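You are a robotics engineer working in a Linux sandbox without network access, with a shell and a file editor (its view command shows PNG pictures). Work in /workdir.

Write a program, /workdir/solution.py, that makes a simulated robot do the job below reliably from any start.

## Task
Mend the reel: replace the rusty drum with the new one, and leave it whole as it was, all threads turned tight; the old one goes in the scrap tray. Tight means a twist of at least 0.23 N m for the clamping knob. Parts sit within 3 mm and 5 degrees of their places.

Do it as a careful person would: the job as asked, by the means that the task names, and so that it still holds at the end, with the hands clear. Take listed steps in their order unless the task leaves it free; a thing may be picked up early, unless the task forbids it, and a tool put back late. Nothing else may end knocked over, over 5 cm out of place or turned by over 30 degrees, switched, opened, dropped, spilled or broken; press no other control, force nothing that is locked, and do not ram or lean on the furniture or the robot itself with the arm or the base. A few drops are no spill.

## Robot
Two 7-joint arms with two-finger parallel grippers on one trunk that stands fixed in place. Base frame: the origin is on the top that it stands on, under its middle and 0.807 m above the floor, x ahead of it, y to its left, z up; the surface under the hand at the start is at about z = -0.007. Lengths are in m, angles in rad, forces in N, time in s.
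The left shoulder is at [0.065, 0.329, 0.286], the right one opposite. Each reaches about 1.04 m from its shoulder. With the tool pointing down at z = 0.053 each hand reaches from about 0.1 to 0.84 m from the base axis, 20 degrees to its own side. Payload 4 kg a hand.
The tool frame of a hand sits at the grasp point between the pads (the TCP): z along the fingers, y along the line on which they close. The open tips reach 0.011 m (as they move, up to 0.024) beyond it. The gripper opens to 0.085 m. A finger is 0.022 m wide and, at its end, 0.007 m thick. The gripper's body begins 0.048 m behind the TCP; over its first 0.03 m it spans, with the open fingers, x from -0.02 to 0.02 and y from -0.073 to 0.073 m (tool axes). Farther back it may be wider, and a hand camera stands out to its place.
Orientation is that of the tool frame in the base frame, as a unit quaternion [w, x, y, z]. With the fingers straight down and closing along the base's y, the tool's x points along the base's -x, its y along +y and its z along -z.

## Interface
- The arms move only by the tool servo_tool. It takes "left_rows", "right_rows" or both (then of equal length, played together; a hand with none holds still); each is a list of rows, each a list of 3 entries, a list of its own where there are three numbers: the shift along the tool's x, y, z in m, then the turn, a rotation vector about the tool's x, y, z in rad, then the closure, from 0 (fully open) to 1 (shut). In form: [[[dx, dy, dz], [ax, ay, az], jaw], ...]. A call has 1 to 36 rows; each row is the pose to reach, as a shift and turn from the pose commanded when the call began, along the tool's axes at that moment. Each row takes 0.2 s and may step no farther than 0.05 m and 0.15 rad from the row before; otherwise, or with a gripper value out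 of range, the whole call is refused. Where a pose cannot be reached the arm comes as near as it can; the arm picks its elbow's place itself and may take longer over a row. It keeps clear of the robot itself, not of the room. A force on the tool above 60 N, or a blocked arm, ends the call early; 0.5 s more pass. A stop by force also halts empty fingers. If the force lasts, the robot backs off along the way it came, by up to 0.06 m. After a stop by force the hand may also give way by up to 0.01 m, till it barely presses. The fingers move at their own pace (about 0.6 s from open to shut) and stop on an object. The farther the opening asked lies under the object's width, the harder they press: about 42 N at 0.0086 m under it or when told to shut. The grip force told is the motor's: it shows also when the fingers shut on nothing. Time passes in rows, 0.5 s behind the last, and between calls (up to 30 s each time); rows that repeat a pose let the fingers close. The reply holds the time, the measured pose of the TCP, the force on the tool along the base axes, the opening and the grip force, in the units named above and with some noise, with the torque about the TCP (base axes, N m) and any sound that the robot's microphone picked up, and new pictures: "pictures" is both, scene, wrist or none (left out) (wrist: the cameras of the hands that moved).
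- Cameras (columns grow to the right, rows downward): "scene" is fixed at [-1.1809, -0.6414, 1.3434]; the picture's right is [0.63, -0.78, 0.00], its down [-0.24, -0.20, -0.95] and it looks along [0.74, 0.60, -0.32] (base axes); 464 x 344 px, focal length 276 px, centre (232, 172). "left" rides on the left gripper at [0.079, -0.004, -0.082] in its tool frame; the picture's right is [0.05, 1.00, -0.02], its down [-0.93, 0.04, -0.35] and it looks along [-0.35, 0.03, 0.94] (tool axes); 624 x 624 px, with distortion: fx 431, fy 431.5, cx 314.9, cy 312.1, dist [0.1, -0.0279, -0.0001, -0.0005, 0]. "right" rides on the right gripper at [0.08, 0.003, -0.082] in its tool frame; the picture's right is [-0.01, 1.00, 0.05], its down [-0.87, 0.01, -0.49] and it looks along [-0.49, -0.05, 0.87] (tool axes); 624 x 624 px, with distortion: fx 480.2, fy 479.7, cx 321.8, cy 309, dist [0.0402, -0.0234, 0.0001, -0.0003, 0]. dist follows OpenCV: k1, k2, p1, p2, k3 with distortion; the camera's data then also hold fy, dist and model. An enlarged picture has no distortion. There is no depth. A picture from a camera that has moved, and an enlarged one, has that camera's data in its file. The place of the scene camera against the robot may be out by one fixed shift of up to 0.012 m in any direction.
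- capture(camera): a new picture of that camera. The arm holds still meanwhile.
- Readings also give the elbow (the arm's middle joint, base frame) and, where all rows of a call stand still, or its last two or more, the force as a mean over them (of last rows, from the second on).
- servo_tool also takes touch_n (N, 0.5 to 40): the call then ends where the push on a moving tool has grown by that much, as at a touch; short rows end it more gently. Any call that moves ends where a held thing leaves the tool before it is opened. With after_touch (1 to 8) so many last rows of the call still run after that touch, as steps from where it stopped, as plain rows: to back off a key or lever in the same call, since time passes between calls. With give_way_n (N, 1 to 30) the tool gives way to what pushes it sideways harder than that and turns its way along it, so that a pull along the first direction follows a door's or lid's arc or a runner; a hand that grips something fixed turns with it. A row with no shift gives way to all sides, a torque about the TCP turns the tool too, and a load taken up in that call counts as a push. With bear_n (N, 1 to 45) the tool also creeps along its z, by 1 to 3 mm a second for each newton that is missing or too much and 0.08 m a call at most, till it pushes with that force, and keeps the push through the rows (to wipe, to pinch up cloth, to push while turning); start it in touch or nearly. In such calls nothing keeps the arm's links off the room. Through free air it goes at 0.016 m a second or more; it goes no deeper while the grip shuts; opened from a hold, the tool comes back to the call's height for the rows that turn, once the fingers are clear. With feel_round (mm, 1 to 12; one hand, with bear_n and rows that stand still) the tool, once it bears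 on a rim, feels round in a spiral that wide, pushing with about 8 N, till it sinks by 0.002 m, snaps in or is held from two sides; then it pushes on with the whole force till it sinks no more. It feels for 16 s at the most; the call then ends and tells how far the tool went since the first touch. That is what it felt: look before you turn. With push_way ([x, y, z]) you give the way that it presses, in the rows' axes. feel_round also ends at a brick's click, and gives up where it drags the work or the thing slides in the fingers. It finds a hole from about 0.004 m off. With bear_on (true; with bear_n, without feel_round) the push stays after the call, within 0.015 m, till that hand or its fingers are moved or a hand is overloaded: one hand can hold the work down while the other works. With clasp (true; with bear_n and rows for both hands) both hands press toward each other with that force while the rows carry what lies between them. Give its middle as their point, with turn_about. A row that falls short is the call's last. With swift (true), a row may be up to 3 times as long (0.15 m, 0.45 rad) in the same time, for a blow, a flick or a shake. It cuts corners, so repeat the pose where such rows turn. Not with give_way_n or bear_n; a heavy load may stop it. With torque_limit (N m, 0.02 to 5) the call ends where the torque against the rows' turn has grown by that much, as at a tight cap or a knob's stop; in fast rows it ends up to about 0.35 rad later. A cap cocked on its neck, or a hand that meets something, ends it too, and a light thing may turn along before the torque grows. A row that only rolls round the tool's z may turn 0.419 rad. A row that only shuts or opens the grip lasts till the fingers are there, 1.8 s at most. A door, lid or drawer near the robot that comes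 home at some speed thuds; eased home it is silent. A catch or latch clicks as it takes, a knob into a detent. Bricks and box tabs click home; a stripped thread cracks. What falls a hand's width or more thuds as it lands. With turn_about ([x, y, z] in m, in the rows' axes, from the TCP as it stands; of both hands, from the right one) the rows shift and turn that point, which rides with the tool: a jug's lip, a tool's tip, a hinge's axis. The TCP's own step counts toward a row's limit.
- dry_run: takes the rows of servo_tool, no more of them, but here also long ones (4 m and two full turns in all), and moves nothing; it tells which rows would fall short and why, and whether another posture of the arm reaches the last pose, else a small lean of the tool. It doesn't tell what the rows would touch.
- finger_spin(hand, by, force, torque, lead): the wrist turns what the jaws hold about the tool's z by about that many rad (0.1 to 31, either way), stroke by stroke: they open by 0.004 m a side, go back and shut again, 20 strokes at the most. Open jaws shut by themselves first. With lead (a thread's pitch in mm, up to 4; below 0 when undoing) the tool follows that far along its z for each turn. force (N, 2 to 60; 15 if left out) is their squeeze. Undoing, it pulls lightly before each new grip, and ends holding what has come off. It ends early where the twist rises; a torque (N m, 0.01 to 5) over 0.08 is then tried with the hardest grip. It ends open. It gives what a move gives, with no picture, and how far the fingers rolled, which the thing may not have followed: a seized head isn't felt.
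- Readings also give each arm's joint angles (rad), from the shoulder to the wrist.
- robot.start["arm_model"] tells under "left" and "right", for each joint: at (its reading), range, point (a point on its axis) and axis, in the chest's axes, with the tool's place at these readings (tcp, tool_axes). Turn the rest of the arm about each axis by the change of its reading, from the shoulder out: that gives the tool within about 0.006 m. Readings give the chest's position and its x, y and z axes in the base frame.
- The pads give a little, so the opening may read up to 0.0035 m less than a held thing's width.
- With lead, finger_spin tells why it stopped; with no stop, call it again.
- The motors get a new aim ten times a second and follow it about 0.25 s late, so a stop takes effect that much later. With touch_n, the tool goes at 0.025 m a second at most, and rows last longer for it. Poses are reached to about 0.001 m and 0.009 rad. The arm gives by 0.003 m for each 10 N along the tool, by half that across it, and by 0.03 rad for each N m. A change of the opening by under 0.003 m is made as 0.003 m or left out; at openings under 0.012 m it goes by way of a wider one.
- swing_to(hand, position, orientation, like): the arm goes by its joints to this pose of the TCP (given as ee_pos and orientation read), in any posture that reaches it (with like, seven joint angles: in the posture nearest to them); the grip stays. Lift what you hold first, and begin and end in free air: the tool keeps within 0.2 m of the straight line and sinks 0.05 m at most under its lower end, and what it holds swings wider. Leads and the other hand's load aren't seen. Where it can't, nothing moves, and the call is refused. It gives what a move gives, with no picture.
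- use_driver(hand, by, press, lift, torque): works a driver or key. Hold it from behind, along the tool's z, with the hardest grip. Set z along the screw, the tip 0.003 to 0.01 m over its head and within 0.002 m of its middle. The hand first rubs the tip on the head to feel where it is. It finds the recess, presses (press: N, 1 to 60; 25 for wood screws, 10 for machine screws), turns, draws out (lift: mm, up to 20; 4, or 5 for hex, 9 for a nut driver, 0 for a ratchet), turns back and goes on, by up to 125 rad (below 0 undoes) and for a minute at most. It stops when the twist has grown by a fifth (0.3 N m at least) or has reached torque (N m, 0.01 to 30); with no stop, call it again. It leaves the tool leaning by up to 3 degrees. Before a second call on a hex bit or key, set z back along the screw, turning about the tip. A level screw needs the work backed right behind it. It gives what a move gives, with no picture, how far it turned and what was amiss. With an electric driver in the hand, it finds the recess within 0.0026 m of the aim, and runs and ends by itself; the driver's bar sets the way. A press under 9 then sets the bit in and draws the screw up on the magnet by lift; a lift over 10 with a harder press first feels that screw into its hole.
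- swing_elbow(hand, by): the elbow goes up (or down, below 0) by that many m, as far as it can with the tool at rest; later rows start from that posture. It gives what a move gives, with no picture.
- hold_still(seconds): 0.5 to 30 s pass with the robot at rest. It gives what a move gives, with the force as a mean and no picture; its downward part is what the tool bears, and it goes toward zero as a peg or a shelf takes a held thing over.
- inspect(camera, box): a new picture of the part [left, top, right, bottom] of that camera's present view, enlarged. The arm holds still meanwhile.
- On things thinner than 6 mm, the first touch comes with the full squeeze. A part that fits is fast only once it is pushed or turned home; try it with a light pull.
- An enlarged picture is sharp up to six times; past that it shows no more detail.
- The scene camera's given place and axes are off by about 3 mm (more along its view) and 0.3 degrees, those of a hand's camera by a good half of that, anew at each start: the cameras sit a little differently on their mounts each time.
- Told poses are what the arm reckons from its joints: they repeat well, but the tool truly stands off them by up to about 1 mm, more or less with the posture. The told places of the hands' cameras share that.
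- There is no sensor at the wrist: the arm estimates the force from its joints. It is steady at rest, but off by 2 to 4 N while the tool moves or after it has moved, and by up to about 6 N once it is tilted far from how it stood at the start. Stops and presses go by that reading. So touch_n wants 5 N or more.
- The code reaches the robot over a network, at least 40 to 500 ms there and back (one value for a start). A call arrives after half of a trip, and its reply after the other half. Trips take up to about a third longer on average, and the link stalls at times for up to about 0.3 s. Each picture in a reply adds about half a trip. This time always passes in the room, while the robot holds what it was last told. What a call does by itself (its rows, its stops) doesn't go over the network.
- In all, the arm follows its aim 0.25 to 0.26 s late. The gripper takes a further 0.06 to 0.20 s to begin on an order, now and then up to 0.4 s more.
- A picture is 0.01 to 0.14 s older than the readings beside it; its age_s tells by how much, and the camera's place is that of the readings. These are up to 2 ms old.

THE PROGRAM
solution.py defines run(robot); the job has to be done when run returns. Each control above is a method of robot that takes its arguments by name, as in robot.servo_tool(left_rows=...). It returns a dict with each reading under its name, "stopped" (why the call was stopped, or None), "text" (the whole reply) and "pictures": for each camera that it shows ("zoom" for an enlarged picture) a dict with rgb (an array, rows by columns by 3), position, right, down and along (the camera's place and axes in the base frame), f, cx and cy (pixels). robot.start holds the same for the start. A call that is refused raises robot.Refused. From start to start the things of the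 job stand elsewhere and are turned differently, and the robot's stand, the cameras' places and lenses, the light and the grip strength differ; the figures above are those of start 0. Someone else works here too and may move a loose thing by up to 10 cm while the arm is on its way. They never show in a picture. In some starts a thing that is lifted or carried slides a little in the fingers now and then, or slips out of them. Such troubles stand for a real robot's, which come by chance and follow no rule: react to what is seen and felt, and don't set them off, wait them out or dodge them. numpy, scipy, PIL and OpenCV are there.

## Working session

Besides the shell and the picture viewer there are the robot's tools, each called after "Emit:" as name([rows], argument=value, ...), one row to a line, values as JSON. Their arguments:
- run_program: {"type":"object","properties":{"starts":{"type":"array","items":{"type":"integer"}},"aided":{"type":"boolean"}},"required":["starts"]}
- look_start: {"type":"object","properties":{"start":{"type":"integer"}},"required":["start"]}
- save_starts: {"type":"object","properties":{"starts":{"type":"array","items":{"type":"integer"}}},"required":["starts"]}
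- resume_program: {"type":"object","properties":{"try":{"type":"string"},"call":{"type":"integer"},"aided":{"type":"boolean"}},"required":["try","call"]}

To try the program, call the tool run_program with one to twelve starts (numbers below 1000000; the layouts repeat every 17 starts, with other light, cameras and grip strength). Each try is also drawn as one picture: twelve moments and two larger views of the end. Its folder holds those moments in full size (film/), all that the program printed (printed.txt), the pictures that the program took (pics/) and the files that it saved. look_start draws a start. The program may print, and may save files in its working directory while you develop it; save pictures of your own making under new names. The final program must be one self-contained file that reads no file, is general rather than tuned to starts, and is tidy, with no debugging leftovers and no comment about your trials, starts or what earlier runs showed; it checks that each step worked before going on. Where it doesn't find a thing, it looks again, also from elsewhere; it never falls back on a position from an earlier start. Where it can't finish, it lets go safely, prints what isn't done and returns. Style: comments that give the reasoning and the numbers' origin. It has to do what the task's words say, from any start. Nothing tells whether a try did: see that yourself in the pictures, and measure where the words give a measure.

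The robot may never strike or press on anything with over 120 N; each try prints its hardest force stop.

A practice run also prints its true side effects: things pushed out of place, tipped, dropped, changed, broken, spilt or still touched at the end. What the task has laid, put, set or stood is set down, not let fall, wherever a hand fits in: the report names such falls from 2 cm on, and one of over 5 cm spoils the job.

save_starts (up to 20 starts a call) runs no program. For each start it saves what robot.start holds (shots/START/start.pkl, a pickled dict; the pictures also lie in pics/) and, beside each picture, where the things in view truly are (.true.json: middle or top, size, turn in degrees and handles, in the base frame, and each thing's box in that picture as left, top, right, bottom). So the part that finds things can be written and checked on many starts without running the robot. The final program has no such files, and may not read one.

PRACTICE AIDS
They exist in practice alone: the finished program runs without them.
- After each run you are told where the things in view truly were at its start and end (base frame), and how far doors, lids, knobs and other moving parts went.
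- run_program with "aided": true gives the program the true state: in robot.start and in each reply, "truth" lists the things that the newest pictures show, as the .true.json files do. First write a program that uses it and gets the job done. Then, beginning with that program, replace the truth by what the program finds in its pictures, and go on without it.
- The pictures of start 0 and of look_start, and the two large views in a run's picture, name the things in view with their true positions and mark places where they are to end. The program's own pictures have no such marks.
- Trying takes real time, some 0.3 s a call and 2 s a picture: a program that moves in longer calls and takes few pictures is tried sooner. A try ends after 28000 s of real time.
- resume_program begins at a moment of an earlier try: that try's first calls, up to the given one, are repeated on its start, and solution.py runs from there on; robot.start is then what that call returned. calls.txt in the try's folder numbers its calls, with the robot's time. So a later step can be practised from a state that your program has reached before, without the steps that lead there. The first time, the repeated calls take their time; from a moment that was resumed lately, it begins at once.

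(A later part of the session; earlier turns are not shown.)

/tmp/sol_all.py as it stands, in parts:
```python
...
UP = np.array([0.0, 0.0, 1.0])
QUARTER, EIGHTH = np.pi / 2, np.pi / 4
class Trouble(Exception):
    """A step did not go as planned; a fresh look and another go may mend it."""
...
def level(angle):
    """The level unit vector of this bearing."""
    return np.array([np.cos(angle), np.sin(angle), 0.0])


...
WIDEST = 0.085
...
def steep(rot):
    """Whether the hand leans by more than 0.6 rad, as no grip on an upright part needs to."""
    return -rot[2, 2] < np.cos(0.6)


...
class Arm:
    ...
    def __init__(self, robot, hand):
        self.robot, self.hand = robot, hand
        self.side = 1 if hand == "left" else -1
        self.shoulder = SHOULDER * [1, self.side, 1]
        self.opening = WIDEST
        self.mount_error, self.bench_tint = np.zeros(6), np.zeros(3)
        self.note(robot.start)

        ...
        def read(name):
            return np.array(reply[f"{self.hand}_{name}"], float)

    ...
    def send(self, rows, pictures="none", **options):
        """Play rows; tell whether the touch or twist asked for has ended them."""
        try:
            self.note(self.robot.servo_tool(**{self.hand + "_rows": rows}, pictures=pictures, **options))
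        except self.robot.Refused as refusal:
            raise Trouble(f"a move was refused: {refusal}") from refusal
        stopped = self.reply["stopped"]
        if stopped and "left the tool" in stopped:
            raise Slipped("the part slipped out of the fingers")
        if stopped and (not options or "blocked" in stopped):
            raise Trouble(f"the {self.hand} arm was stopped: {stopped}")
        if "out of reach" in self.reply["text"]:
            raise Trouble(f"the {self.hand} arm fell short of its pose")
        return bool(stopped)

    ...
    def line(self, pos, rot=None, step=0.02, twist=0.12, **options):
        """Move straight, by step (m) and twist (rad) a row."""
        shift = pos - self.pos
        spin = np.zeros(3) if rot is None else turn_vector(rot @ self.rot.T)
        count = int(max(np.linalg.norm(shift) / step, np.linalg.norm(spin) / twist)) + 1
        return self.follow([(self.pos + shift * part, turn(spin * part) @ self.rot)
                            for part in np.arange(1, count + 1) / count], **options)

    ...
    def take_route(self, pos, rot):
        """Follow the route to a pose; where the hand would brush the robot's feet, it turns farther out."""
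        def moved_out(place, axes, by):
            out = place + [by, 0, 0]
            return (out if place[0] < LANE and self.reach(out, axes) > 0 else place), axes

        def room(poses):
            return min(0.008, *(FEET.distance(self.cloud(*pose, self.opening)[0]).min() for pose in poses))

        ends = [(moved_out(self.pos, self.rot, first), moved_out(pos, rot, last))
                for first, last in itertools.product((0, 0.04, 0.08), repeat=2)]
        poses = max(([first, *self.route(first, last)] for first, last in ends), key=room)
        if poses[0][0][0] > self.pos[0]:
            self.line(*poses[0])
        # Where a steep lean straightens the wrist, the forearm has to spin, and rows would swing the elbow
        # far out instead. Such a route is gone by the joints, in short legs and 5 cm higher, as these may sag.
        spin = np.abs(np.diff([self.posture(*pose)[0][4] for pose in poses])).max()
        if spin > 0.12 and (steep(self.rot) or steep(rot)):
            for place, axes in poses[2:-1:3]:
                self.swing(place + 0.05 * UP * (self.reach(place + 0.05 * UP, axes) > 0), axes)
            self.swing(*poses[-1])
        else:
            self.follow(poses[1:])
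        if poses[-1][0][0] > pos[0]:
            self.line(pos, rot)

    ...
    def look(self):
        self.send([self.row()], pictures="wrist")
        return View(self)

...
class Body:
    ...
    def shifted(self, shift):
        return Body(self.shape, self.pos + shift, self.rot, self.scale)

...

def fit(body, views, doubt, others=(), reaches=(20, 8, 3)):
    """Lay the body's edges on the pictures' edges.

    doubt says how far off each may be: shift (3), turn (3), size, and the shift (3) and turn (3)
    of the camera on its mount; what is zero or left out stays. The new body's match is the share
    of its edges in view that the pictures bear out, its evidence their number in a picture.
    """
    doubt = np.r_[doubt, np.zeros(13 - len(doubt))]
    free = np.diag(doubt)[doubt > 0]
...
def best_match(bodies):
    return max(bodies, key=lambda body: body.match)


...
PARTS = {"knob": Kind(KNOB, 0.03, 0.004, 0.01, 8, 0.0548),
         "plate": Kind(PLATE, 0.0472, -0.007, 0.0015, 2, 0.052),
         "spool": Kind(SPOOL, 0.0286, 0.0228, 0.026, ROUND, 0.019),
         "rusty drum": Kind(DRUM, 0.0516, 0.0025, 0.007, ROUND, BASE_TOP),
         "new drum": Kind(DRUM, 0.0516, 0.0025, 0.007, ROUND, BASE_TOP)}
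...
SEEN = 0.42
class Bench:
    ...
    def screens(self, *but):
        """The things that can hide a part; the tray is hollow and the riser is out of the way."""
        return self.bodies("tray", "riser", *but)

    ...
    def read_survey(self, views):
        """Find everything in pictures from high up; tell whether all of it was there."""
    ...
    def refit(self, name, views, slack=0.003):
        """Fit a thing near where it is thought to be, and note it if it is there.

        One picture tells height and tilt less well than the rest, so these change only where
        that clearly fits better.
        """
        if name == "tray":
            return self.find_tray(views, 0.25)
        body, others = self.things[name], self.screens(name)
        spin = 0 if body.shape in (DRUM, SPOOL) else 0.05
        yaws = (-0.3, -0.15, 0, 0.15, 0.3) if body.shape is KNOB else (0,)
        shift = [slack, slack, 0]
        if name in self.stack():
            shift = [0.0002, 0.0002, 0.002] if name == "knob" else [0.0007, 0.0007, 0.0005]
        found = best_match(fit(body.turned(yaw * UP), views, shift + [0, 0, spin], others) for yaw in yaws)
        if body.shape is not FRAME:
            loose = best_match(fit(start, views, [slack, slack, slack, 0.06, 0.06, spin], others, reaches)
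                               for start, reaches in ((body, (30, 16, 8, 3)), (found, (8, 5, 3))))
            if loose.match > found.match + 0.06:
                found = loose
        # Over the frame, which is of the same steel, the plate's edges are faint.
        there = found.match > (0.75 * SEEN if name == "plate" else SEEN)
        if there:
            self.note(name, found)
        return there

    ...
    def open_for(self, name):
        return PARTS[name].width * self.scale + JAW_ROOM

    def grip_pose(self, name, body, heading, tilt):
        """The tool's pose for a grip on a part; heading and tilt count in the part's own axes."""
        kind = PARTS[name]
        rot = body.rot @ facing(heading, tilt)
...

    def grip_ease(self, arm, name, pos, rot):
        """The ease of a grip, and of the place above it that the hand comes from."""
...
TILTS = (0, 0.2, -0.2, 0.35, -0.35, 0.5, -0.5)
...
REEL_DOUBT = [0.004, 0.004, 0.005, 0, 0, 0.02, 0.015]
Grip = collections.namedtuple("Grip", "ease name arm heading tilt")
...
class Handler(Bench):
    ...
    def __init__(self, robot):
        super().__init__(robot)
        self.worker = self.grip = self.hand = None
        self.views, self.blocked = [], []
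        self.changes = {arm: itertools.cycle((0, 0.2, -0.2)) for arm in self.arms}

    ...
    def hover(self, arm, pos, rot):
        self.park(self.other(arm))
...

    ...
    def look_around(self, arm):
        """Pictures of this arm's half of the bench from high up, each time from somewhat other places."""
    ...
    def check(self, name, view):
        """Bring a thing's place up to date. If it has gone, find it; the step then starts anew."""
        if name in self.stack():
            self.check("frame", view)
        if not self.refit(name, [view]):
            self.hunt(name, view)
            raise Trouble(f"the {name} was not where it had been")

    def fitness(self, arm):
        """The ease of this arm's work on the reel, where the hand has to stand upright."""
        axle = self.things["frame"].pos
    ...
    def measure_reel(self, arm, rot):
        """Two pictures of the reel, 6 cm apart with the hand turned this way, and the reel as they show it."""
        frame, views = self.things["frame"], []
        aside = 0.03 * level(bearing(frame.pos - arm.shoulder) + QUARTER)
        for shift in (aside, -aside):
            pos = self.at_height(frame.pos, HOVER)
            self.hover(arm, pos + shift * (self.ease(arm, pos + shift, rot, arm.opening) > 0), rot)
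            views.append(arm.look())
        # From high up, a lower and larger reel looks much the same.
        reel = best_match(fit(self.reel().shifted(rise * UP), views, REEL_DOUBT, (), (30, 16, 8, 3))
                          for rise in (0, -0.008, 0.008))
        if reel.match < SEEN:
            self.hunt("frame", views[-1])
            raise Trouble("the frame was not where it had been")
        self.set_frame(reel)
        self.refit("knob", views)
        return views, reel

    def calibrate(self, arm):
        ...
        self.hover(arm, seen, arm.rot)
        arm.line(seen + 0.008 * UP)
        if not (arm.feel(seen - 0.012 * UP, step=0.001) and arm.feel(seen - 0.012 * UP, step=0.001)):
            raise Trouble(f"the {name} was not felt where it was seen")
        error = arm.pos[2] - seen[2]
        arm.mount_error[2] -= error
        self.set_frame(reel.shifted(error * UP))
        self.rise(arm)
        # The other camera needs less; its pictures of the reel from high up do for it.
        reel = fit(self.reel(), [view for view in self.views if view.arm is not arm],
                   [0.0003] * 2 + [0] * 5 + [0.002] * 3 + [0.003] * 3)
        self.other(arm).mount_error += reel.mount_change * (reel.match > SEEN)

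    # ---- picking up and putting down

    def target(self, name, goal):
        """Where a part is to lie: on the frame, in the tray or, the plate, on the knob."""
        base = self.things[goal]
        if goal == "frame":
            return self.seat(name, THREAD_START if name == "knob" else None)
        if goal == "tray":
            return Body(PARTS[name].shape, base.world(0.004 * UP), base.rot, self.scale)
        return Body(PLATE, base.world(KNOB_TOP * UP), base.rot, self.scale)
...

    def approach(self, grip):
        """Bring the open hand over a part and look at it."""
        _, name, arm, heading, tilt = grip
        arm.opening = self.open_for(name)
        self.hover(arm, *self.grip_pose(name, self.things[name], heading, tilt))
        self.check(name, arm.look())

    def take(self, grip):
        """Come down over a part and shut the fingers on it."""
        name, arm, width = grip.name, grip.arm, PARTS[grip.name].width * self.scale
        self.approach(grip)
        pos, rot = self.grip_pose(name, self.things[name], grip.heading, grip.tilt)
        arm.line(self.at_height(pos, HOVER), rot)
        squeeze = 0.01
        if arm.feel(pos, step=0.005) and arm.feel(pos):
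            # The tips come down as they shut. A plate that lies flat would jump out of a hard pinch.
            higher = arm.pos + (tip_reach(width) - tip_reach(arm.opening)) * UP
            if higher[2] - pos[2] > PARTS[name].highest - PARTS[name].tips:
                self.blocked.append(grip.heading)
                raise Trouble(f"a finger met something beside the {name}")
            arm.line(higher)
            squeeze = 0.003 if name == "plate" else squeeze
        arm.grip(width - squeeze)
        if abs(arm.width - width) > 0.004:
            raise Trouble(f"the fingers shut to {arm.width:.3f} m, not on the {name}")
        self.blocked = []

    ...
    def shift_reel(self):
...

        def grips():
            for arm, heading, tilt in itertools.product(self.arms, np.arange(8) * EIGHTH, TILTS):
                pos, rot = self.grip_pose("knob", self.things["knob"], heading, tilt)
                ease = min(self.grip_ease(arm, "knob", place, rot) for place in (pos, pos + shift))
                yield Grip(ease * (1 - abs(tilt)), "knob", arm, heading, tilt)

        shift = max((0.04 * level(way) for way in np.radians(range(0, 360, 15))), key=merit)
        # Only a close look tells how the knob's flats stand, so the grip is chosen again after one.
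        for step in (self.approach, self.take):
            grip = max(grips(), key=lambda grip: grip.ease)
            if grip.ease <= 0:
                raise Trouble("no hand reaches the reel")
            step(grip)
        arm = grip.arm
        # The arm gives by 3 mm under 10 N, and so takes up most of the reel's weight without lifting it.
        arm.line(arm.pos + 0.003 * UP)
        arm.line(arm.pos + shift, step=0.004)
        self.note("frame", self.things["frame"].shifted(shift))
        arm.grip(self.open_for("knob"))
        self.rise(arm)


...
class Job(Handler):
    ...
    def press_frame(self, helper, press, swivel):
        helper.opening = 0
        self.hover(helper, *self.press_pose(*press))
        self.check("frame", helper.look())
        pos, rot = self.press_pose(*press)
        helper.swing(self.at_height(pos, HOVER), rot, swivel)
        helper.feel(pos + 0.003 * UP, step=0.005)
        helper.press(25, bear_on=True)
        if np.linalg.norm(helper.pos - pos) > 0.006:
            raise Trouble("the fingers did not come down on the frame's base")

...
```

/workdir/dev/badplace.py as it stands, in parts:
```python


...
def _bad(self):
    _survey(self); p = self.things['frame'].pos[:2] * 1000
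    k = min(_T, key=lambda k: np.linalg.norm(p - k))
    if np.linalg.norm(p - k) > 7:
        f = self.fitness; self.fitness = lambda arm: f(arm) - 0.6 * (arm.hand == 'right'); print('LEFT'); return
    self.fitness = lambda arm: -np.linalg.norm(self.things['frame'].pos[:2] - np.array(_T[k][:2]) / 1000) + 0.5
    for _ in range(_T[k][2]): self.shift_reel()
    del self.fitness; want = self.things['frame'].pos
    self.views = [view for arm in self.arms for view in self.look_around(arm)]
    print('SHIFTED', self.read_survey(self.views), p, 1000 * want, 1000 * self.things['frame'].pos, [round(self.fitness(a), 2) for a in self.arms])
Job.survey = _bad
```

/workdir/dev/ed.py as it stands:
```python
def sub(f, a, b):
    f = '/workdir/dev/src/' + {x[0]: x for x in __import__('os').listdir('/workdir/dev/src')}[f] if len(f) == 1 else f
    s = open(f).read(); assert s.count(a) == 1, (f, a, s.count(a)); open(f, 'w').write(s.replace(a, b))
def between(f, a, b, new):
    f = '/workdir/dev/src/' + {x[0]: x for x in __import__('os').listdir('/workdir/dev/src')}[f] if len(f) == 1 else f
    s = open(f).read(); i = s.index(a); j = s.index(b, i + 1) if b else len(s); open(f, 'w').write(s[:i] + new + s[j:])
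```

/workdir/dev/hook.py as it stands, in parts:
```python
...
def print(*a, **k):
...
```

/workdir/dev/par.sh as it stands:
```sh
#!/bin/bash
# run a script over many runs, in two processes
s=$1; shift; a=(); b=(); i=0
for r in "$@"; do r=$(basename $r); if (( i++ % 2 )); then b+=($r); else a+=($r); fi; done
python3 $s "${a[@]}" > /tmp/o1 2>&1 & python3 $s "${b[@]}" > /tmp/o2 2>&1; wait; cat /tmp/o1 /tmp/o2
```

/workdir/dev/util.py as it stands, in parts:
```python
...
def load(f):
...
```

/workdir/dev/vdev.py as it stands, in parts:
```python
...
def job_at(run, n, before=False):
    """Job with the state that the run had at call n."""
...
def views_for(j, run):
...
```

```bash
cd /workdir/dev; cat > /tmp/e.py <<'E'
exec(open('/workdir/dev/ed.py').read())
sub('g', '''        if np.linalg.norm(helper.pos - pos) > 0.006:
''', '''        # Under this load the arm gives by up to 4 mm, and leaning fingers may slide a little toward the axle.
        if (np.abs(helper.pos - pos) > [0.012, 0.012, 0.006]).any():
''')
between('b', '        # Where a steep lean straightens the wrist', '            for place, axes in poses[2:-1:3]', '''        # For a steep lean the forearm has to spin, and rows would swing the elbow out to the shelves instead.
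        # So such a route, and any route of an arm that has once been blocked, is gone by the joints, in
        # short legs and 5 cm higher, as these may sag.
        if self.wary or steep(self.rot) or steep(rot):
''')
sub('b', '        self.opening = WIDEST\n', '        self.opening, self.wary = WIDEST, False\n')
sub('b', '''            raise Trouble(f"the {self.hand} arm was stopped: {stopped}")''', '''            self.wary |= "blocked" in stopped
            raise Trouble(f"the {self.hand} arm was stopped: {stopped}")''')
between('f', '        # The other camera needs less;', '\n    # ---- picking up', '')
sub('f', '        self.views, self.blocked = [], []\n', '        self.blocked = []\n')
sub('f', '''            self.views = [view for arm in self.arms for view in self.look_around(arm)]
            if self.read_survey(self.views):
''', '''            if self.read_survey([view for arm in self.arms for view in self.look_around(arm)]):
''')
sub('f', '''            self.check("frame", view)
        if not self.refit(name, [view]):
''', '''            self.check("frame", view)
        if name == "frame" and view.arm is not self.worker:
            # The reel's place is known better than that of this camera on its hand.
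            reel = fit(self.reel(), [view], [0.001, 0.001, 0, 0, 0, 0.02, 0] + [0.003] * 3, (), WIDE)
            view.arm.mount_error += reel.mount_change * (reel.match > SEEN)
        if not self.refit(name, [view]):
''')
sub('f', '''        reel = best_match(fit(self.reel().shifted(rise * UP), views, REEL_DOUBT, (), (30, 16, 8, 3))
                          for rise in (0, -0.008, 0.008))''', '''        reel = best_match(fit(self.reel().shifted(rise * UP), views, REEL_DOUBT, (), WIDE)
                          for rise in (0, -0.008, 0.008))''')
sub('e', '(body, (30, 16, 8, 3))', '(body, WIDE)')
sub('d', '''def fit(body, views, doubt,''', '''# Search reaches in pixels for a fit that may start a centimetre off, as seen from 0.2 m.
WIDE = (30, 16, 8, 3)


def fit(body, views, doubt,''')
between('f', '        def grips():', '        # The arm gives by 3 mm under', '''        def best_grip():
            grips = []
            for arm, heading, tilt in itertools.product(self.arms, np.arange(8) * EIGHTH, TILTS):
                pos, rot = self.grip_pose("knob", self.things["knob"], heading, tilt)
                ease = min(self.grip_ease(arm, "knob", place, rot) for place in (pos, pos + shift))
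                grips += [Grip(ease * (1 - abs(tilt)), "knob", arm, heading, tilt)] if ease > 0 else []
            if not grips:
                raise Trouble("no hand reaches the reel")
            return max(grips, key=lambda grip: grip.ease)

        shift = max((0.04 * level(way) for way in np.radians(range(0, 360, 15))), key=merit)
        # Only a close look tells how the knob's flats stand, so the grip is chosen again after one.
        grip = best_grip()
        grip.arm.opening = self.open_for("knob")
        self.measure_reel(grip.arm, self.grip_pose("knob", self.things["knob"], grip.heading, grip.tilt)[1])
        grip = best_grip()
        self.take(grip)
        arm = grip.arm
''')
between('f', '    def approach(self, grip):', '        pos, rot = self.grip_pose(name, self.things[name], grip.heading, grip.tilt)\n        arm.line(', '''    def take(self, grip):
        """Look at a part from above, come down and shut the fingers on it."""
        name, arm, width = grip.name, grip.arm, PARTS[grip.name].width * self.scale
        arm.opening = self.open_for(name)
        self.hover(arm, *self.grip_pose(name, self.things[name], grip.heading, grip.tilt))
        self.check(name, arm.look())
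''')
sub('/workdir/dev/badplace.py', "self.views = [view", "views = [view")
sub('/workdir/dev/badplace.py', "read_survey(self.views)", "read_survey(views)")
sub('/workdir/dev/badplace.py', "del self.fitness;", "del self.fitness; [a.mount_error.fill(0) for a in self.arms];")
E
python3 /tmp/e.py; cat > t_cal3.py <<'E'
from vdev import *
np.set_printoptions(precision=1)
for run in sys.argv[1:]:
    S, _ = pickle.load(open(f'/workdir/runs/{run}/states.pkl', 'rb')); j = job_at(run, 999); vs = views_for(j, run); mount = np.zeros(6); o = []; done = set()
    for s in S:
        n = s['n']
        if s['name'] != 'frame' or not s['worker'] or n not in vs or vs[n].arm.hand == s['worker'] or n in done or len(done) > 2: continue
        done.add(n); k = job_at(run, n, True); v = vs[n]; v.arm = k.arms[v.arm.hand == 'right']; p0 = k.things['frame'].pos
        old = fit(k.things['frame'], [v], [0.003, 0.003, 0, 0, 0, 0.05], k.screens('frame'))
        v.arm.mount_error = mount; k.hunt = lambda *a: o.append('HUNT')
        try: k.check('frame', v)
        except Trouble: pass
        o.append(f"| {n} old {old.match:.2f} {1000 * np.linalg.norm(old.pos - p0):.1f} new {k.things['frame'].match:.2f} {1000 * np.linalg.norm(k.things['frame'].pos - p0):.1f} {1000 * mount[:3]}")
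    print(run, *o)
E
./par.sh t_cal3.py ../runs/03[019]_*
```

```text
030_start51 | 46 old 0.55 1.0 new 0.53 0.5 [-1.3  1.1 -3.4] | 300 old 0.58 1.3 new 0.55 0.3 [-0.9  1.4 -4. ]
030_start56 | 46 old 0.64 1.1 new 0.64 0.1 [-0.2  0.1  0.1] | 321 old 0.60 2.1 new 0.59 1.0 [ 0.2  0.4 -0.2]
030_start58 | 47 old 0.67 1.2 new 0.67 1.5 [-0.7  2.1 -3.5] | 219 old 0.69 0.4 new 0.73 0.1 [-1.3  2.2 -4. ] | 352 old 0.69 0.4 new 0.68 0.1 [-0.5  2.6 -3.8]
030_start61 | 46 old 0.55 0.4 new 0.54 0.6 [-0.3  1.  -1.1] | 152 old 0.54 7.8 new 0.55 1.1 [-0.7 -5.4 -1.3] | 266 old 0.70 0.1 new 0.71 0.7 [-0.1  0.7 -1.1]
030_start64 | 46 old 0.65 1.0 new 0.68 0.2 [-1.7  0.1 -1.4] | 307 old 0.66 1.3 new 0.69 0.2 [-1.8 -0.2 -1.4]
031_start70 | 46 old 0.63 0.8 new 0.63 0.1 [-1.5 -1.5 -1.4] | 294 old 0.64 1.0 new 0.65 0.2 [-1.3 -1.9 -1.6]
031_start72 | 46 old 0.68 0.9 new 0.70 0.2 [-1.8  0.5  0.2] | 314 old 0.66 1.2 new 0.67 0.1 [-1.5  0.5  0.5]
031_start74 | 46 old 0.78 1.2 new 0.79 0.3 [ 0.5  1.1 -1.4] | 303 old 0.76 2.4 new 0.75 0.3 [-0.7 -0.9 -1.8]
031_start76 | 46 old 0.65 0.7 new 0.65 0.1 [-1.6  0.8 -1.6] | 314 old 0.64 1.0 new 0.66 0.1 [-1.8  1.  -2. ]
031_start78 | 46 old 0.63 1.6 new 0.64 0.1 [ 0.2  0.4 -0.1] | 321 old 0.62 1.1 new 0.61 0.6 [ 0.5  0.3 -1.9]
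031_start80 | 46 old 0.68 0.3 new 0.66 0.2 [-0.9  0.9 -2.6] | 314 old 0.67 0.2 new 0.65 0.1 [-0.8  0.9 -2.5]
039_start101
039_start103 | 93 old 0.67 0.9 new 0.72 0.1 [ 0.5 -0.5 -0.5] | 351 old 0.64 0.9 new 0.73 0.1 [ 0.8 -0.8 -0.6]
039_start112 | 107 old 0.56 0.6 new 0.57 0.5 [-0.3 -0.6 -0.9] | 249 old 0.53 1.4 new 0.53 0.3 [ 0.8 -1.3 -1.4] | 508 old 0.64 0.5 new 0.59 0.2 [ 0.5 -0.8 -1.8]
039_start98 | 105 old 0.58 2.0 new 0.72 0.3 [-2.5 -2.1  3.4] | 128 old 0.58 0.7 new 0.75 0.4 [-2.7 -1.3  2.1] | 151 old 0.57 1.2 new 0.71 0.3 [-2.7 -0.4  1.6]
030_start52 | 46 old 0.74 0.3 new 0.74 0.0 [-1.   0.  -2.2] | 306 old 0.73 0.3 new 0.73 0.0 [-1.1 -0.2 -2.5]
030_start57 | 46 old 0.73 1.1 new 0.72 0.1 [-2.5 -0.4 -2.6] | 319 old 0.71 1.6 new 0.72 0.1 [-2.3 -0.1 -2.7]
030_start59 | 47 old 0.60 1.2 new 0.60 0.4 [ 2.  -0.4 -4.6] | 314 old 0.60 0.8 new 0.61 0.2 [ 2.2 -0.1 -5.1]
030_start63 | 46 old 0.68 1.2 new 0.67 0.1 [ 0.7 -0.8 -0.2] | 311 old 0.69 1.5 new 0.68 0.2 [ 0.5 -0.9 -0. ]
030_start65 | 46 old 0.53 1.8 new 0.62 0.3 [-1.3  0.6 -2.6] | 205 old 0.67 1.4 new 0.64 0.2 [ 0.1  0.1 -3.7] | 325 old 0.56 2.1 new 0.65 0.2 [-1.4  0.4 -2.4]
031_start71 | 47 old 0.66 1.0 new 0.68 0.3 [-1.3 -1.9 -2.4] | 211 old 0.70 0.5 new 0.70 0.1 [-1.6 -1.  -2.5] | 332 old 0.59 0.9 new 0.59 0.2 [-1.6 -1.8 -3. ]
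031_start73 | 46 old 0.78 1.7 new 0.79 0.1 [-1.2  0.2 -2.5] | 316 old 0.76 2.1 new 0.77 0.3 [-0.6  1.6 -3.7]
031_start75 | 46 old 0.71 0.6 new 0.72 0.2 [-0.6  0.7 -0.5] | 216 old 0.75 0.2 new 0.77 0.0 [-0.1  1.1 -1.1] | 226 old 0.71 0.5 new 0.75 0.1 [-0.2  1.4 -1.2]
031_start77 | 46 old 0.65 0.7 new 0.66 0.1 [-0.5  0.7 -3.9] | 292 old 0.66 1.5 new 0.67 0.1 [ 0.1  1.  -4.2]
031_start79 | 46 old 0.70 0.3 new 0.71 0.0 [-0.9  0.1 -0.2] | 306 old 0.68 0.3 new 0.68 0.0 [-0.5  0.1 -0.2]
031_start81 | 47 old 0.64 1.0 new 0.67 0.3 [-1.3  0.8  0.4] | 310 old 0.63 1.0 new 0.66 0.1 [-1.7  0.6  0.4]
039_start102 | 46 old 0.73 0.8 new 0.77 0.4 [-0.4  0.5  4.6] | 346 old 0.69 0.9 new 0.75 0.1 [-1.   0.8  5.2]
039_start105 | 83 old 0.61 1.0 new 0.62 0.3 [-0.4 -1.  -0.1] | 240 old 0.70 0.6 new 0.71 0.1 [-0.3 -0.4  0.6] | 391 old 0.61 1.3 new 0.61 0.9 [-0.7 -0.9  1. ]
039_start97 | 46 old 0.69 0.8 new 0.70 0.3 [1.4 0.2 2.1] | 298 old 0.72 1.0 new 0.73 0.1 [1.1 0.4 2.5]
039_start99 | 96 old 0.57 1.5 new 0.66 0.4 [-0.5  2.  -4.1] | 260 old 0.38 4.6 new 0.74 0.1 [-1.1  2.4 -3.8] | 268 old 0.46 2.6 new 0.78 0.0 [-1.1  2.6 -4.4]
```

```bash
cd /workdir/dev && wc -l src/*.py && grep -n "def " src/*.py | cut -c1-150
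```

```text
   77 src/a_head.py
  254 src/b_arm.py
  154 src/c_shapes.py
  241 src/d_view.py
  297 src/e_bench.py
  458 src/f_handle.py
  203 src/g_job.py
 1684 total
src/a_head.py:43:def wrap(angle, period=2 * np.pi):
src/a_head.py:47:def bearing(vector):
src/a_head.py:51:def level(angle):
src/a_head.py:56:def turn(vector):
src/a_head.py:60:def turn_vector(matrix):
src/a_head.py:64:def turn_between(a, b):
src/a_head.py:71:def angle_about(axis, a, b):
src/a_head.py:75:def facing(heading, tilt=0.0):
src/b_arm.py:20:def tip_reach(opening):
src/b_arm.py:25:def closure(opening):
src/b_arm.py:29:def steep(rot):
src/b_arm.py:34:def touch_pose(spot, away, lean, roll):
src/b_arm.py:44:    def __init__(self, robot, hand):
src/b_arm.py:52:    def note(self, reply):
src/b_arm.py:53:        def read(name):
src/b_arm.py:61:    def posture(self, pos, rot, swivel=0.0):
src/b_arm.py:84:    def reach(self, pos, rot, swivel=0.0):
src/b_arm.py:93:    def cloud(self, pos, rot, opening, swivel=0.0):
src/b_arm.py:99:    def send(self, rows, pictures="none", **options):
src/b_arm.py:115:    def row(self, shift=(0, 0, 0), spin=(0, 0, 0)):
src/b_arm.py:119:    def follow(self, poses, **options):
src/b_arm.py:127:    def line(self, pos, rot=None, step=0.02, twist=0.12, **options):
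src/b_arm.py:135:    def settle(self, pos, rot):
src/b_arm.py:142:    def route(self, first, last):
src/b_arm.py:144:        def split(pos, rot):
src/b_arm.py:173:    def take_route(self, pos, rot):
src/b_arm.py:175:        def moved_out(place, axes, by):
src/b_arm.py:179:        def room(poses):
src/b_arm.py:199:    def travel(self, pos, rot):
src/b_arm.py:211:    def fold(self):
src/b_arm.py:218:    def folded_toward(self, pos, rot):
src/b_arm.py:223:    def folded(self):
src/b_arm.py:226:    def swing(self, pos, rot, swivel=0.0):
src/b_arm.py:234:    def lookout(self, outward=1.15, tilt=0.3):
src/b_arm.py:239:    def grip(self, opening):
src/b_arm.py:243:    def look(self):
src/b_arm.py:247:    def feel(self, pos, step=0.002):
src/b_arm.py:251:    def press(self, force, shift=np.zeros(3), **options):
src/c_shapes.py:5:def ring(radius, x=0.0, y=0.0, sides=None):
src/c_shapes.py:12:def oblong(length, width, x=0.0, y=0.0):
src/c_shapes.py:19:    def __init__(self, solids, marks=(), spacing=0.002):
src/c_shapes.py:23:        def edge(start, end, *sides):
src/c_shapes.py:41:    def outlined(self, eye):
src/c_shapes.py:46:    def hides(self, points, eye):
src/c_shapes.py:60:    def __init__(self, shape, pos, rot, scale=1.0):
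src/c_shapes.py:65:    def yaw(self):
src/c_shapes.py:69:    def tilt(self):
src/c_shapes.py:72:    def world(self, points):
src/c_shapes.py:75:    def local(self, points):
src/c_shapes.py:78:    def distance(self, points):
src/c_shapes.py:83:    def carried(self, before, after):
src/c_shapes.py:88:    def shifted(self, shift):
src/c_shapes.py:91:    def turned(self, spin):
src/c_shapes.py:94:    def changed(self, change):
src/c_shapes.py:99:def joined(base, *others):
src/c_shapes.py:101:    def placed(body, outline, *heights):
src/c_shapes.py:110:def toppled(knob, angle):
src/c_shapes.py:120:def hand_shape(opening):
src/d_view.py:13:    def __init__(self, arm):
src/d_view.py:19:    def camera(self, change=0):
src/d_view.py:25:    def project(self, points, change=0):
src/d_view.py:36:    def shows(self, points, bodies=()):
src/d_view.py:44:    def sample(self, pixels):
src/d_view.py:48:    def edges_near(self, body, others, reach, change=0):
src/d_view.py:78:    def from_above(self, grid, height, bodies=()):
src/d_view.py:84:    def tints_at(self, points, bodies):
src/d_view.py:94:def fit(body, views, doubt, others=(), reaches=(20, 8, 3)):
src/d_view.py:112:        def across(change):
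src/d_view.py:149:def level_grid(low, high):
src/d_view.py:155:def edge_field(views, grid, height, bodies=()):
src/d_view.py:170:def tint_field(views, grid, height, test, bodies=()):
src/d_view.py:180:def not_wood(tints):
src/d_view.py:184:def red(tints):
src/d_view.py:188:def dark(tints):
src/d_view.py:192:def best_places(field, grid, points, weights, yaws, count=1):
src/d_view.py:212:def fit_guess(guess, views, doubt, others):
src/d_view.py:220:def candidates(shape, views, grid, height, scale, doubt, others=()):
src/d_view.py:230:def fallen_knobs(views, grid, height, scale, doubt, others):
src/d_view.py:240:def best_match(bodies):
src/e_bench.py:27:    def __init__(self, robot):
src/e_bench.py:34:    def bodies(self, *but):
src/e_bench.py:37:    def screens(self, *but):
src/e_bench.py:41:    def at_height(self, pos, height):
src/e_bench.py:44:    def seat(self, name, height=None):
src/e_bench.py:49:    def on_axle(self, name):
src/e_bench.py:53:    def stack(self):
src/e_bench.py:56:    def reel(self):
src/e_bench.py:59:    def note(self, name, body):
src/e_bench.py:67:    def read_survey(self, views):
src/e_bench.py:85:    def set_frame(self, frame):
src/e_bench.py:98:    def find_riser(self, views):
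src/e_bench.py:111:    def find_tray(self, views, share=0.55):
src/e_bench.py:120:    def find_board(self, views):
src/e_bench.py:127:    def rests(self, name, body, views):
src/e_bench.py:134:    def has_colour(self, name, body, views):
src/e_bench.py:147:    def refit(self, name, views, slack=0.003):
src/e_bench.py:173:    def search(self, name, views, least=SEEN):
src/e_bench.py:202:    def ease(self, arm, pos, rot, opening, but=(), swivel=0.0):
src/e_bench.py:219:    def open_for(self, name):
src/e_bench.py:222:    def grip_pose(self, name, body, heading, tilt):
src/e_bench.py:230:    def grip_ease(self, arm, name, pos, rot):
src/e_bench.py:246:    def grips(self, arm, name, body, tilt):
src/e_bench.py:255:    def free_spot(self, name, users, lie):
src/e_bench.py:295:    def cell_of(self, field, places):
src/f_handle.py:22:def lie_after(tilt):
src/f_handle.py:30:    def __init__(self, robot):
src/f_handle.py:36:    def other(self, arm):
src/f_handle.py:39:    def rise(self, arm):
src/f_handle.py:43:    def park(self, arm):
src/f_handle.py:47:    def hover(self, arm, pos, rot):
src/f_handle.py:54:    def look_around(self, arm):
src/f_handle.py:64:    def survey(self):
src/f_handle.py:74:    def hunt(self, name, view):
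src/f_handle.py:91:    def check(self, name, view):
src/f_handle.py:103:    def fitness(self, arm):
src/f_handle.py:110:    def appoint_worker(self):
src/f_handle.py:122:    def measure_reel(self, arm, rot):
src/f_handle.py:140:    def calibrate(self, arm):
src/f_handle.py:177:    def target(self, name, goal):
src/f_handle.py:186:    def plan(self, name, goal):
src/f_handle.py:188:        def rated(arm, tilt):
src/f_handle.py:211:    def take(self, grip):
src/f_handle.py:233:    def pick(self, grip):
src/f_handle.py:241:    def comes_off(self, arm):
src/f_handle.py:252:    def watch(self, name):
src/f_handle.py:267:    def pose_for(self, name, target):
src/f_handle.py:272:    def put(self, goal):
src/f_handle.py:292:        def target():
src/f_handle.py:325:    def lower(self, arm, pos, rot, height, halts):
src/f_handle.py:334:    def release(self, name, place):
src/f_handle.py:348:    def move(self, name, goal):
src/f_handle.py:370:    def recover(self, name, trouble):
src/f_handle.py:393:    def drag(self, name):
src/f_handle.py:398:        def merit(shift):
src/f_handle.py:404:        def ease(arm, pos, rot):
src/f_handle.py:424:    def shift_reel(self):
src/f_handle.py:428:        def merit(shift):
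src/f_handle.py:435:        def best_grip():
src/g_job.py:18:    def knob_pose(self, heading):
src/g_job.py:21:    def press_pose(self, along, side, swing, lean, roll):
src/g_job.py:27:    def plan_turning(self):
src/g_job.py:40:        def room(clouds, trees):
src/g_job.py:46:        def rated(press):
src/g_job.py:67:    def press_frame(self, helper, press, swivel):
src/g_job.py:80:    def hands_on(self):
src/g_job.py:113:    def stroke(self, start, end, twist, **options):
src/g_job.py:130:    def knob_over(self, height=None):
src/g_job.py:134:    def unscrew(self):
src/g_job.py:140:    def screw(self):
src/g_job.py:155:    def pick(self, grip):
src/g_job.py:160:    def close_up(self):
src/g_job.py:172:    def give_up(self):
src/g_job.py:185:def run(robot):
```

```bash
cd /workdir/dev && cat t_cal3.py && cat ed.py && cat build.sh
```

```text
from vdev import *
np.set_printoptions(precision=1)
for run in sys.argv[1:]:
    S, _ = pickle.load(open(f'/workdir/runs/{run}/states.pkl', 'rb')); j = job_at(run, 999); vs = views_for(j, run); mount = np.zeros(6); o = []; done = set()
    for s in S:
        n = s['n']
        if s['name'] != 'frame' or not s['worker'] or n not in vs or vs[n].arm.hand == s['worker'] or n in done or len(done) > 2: continue
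        done.add(n); k = job_at(run, n, True); v = vs[n]; v.arm = k.arms[v.arm.hand == 'right']; p0 = k.things['frame'].pos
        old = fit(k.things['frame'], [v], [0.003, 0.003, 0, 0, 0, 0.05], k.screens('frame'))
        v.arm.mount_error = mount; k.hunt = lambda *a: o.append('HUNT')
        try: k.check('frame', v)
        except Trouble: pass
        o.append(f"| {n} old {old.match:.2f} {1000 * np.linalg.norm(old.pos - p0):.1f} new {k.things['frame'].match:.2f} {1000 * np.linalg.norm(k.things['frame'].pos - p0):.1f} {1000 * mount[:3]}")
    print(run, *o)
def sub(f, a, b):
    f = '/workdir/dev/src/' + {x[0]: x for x in __import__('os').listdir('/workdir/dev/src')}[f] if len(f) == 1 else f
    s = open(f).read(); assert s.count(a) == 1, (f, a, s.count(a)); open(f, 'w').write(s.replace(a, b))
def between(f, a, b, new):
    f = '/workdir/dev/src/' + {x[0]: x for x in __import__('os').listdir('/workdir/dev/src')}[f] if len(f) == 1 else f
    s = open(f).read(); i = s.index(a); j = s.index(b, i + 1) if b else len(s); open(f, 'w').write(s[:i] + new + s[j:])
#!/bin/bash
cd /workdir/dev; if [ "$1" = final ]; then cat src/*.py > ../solution.py; else cat src/*.py $@ hook.py > ../solution.py; fi; python3 -m py_compile ../solution.py && wc -l ../solution.py
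```

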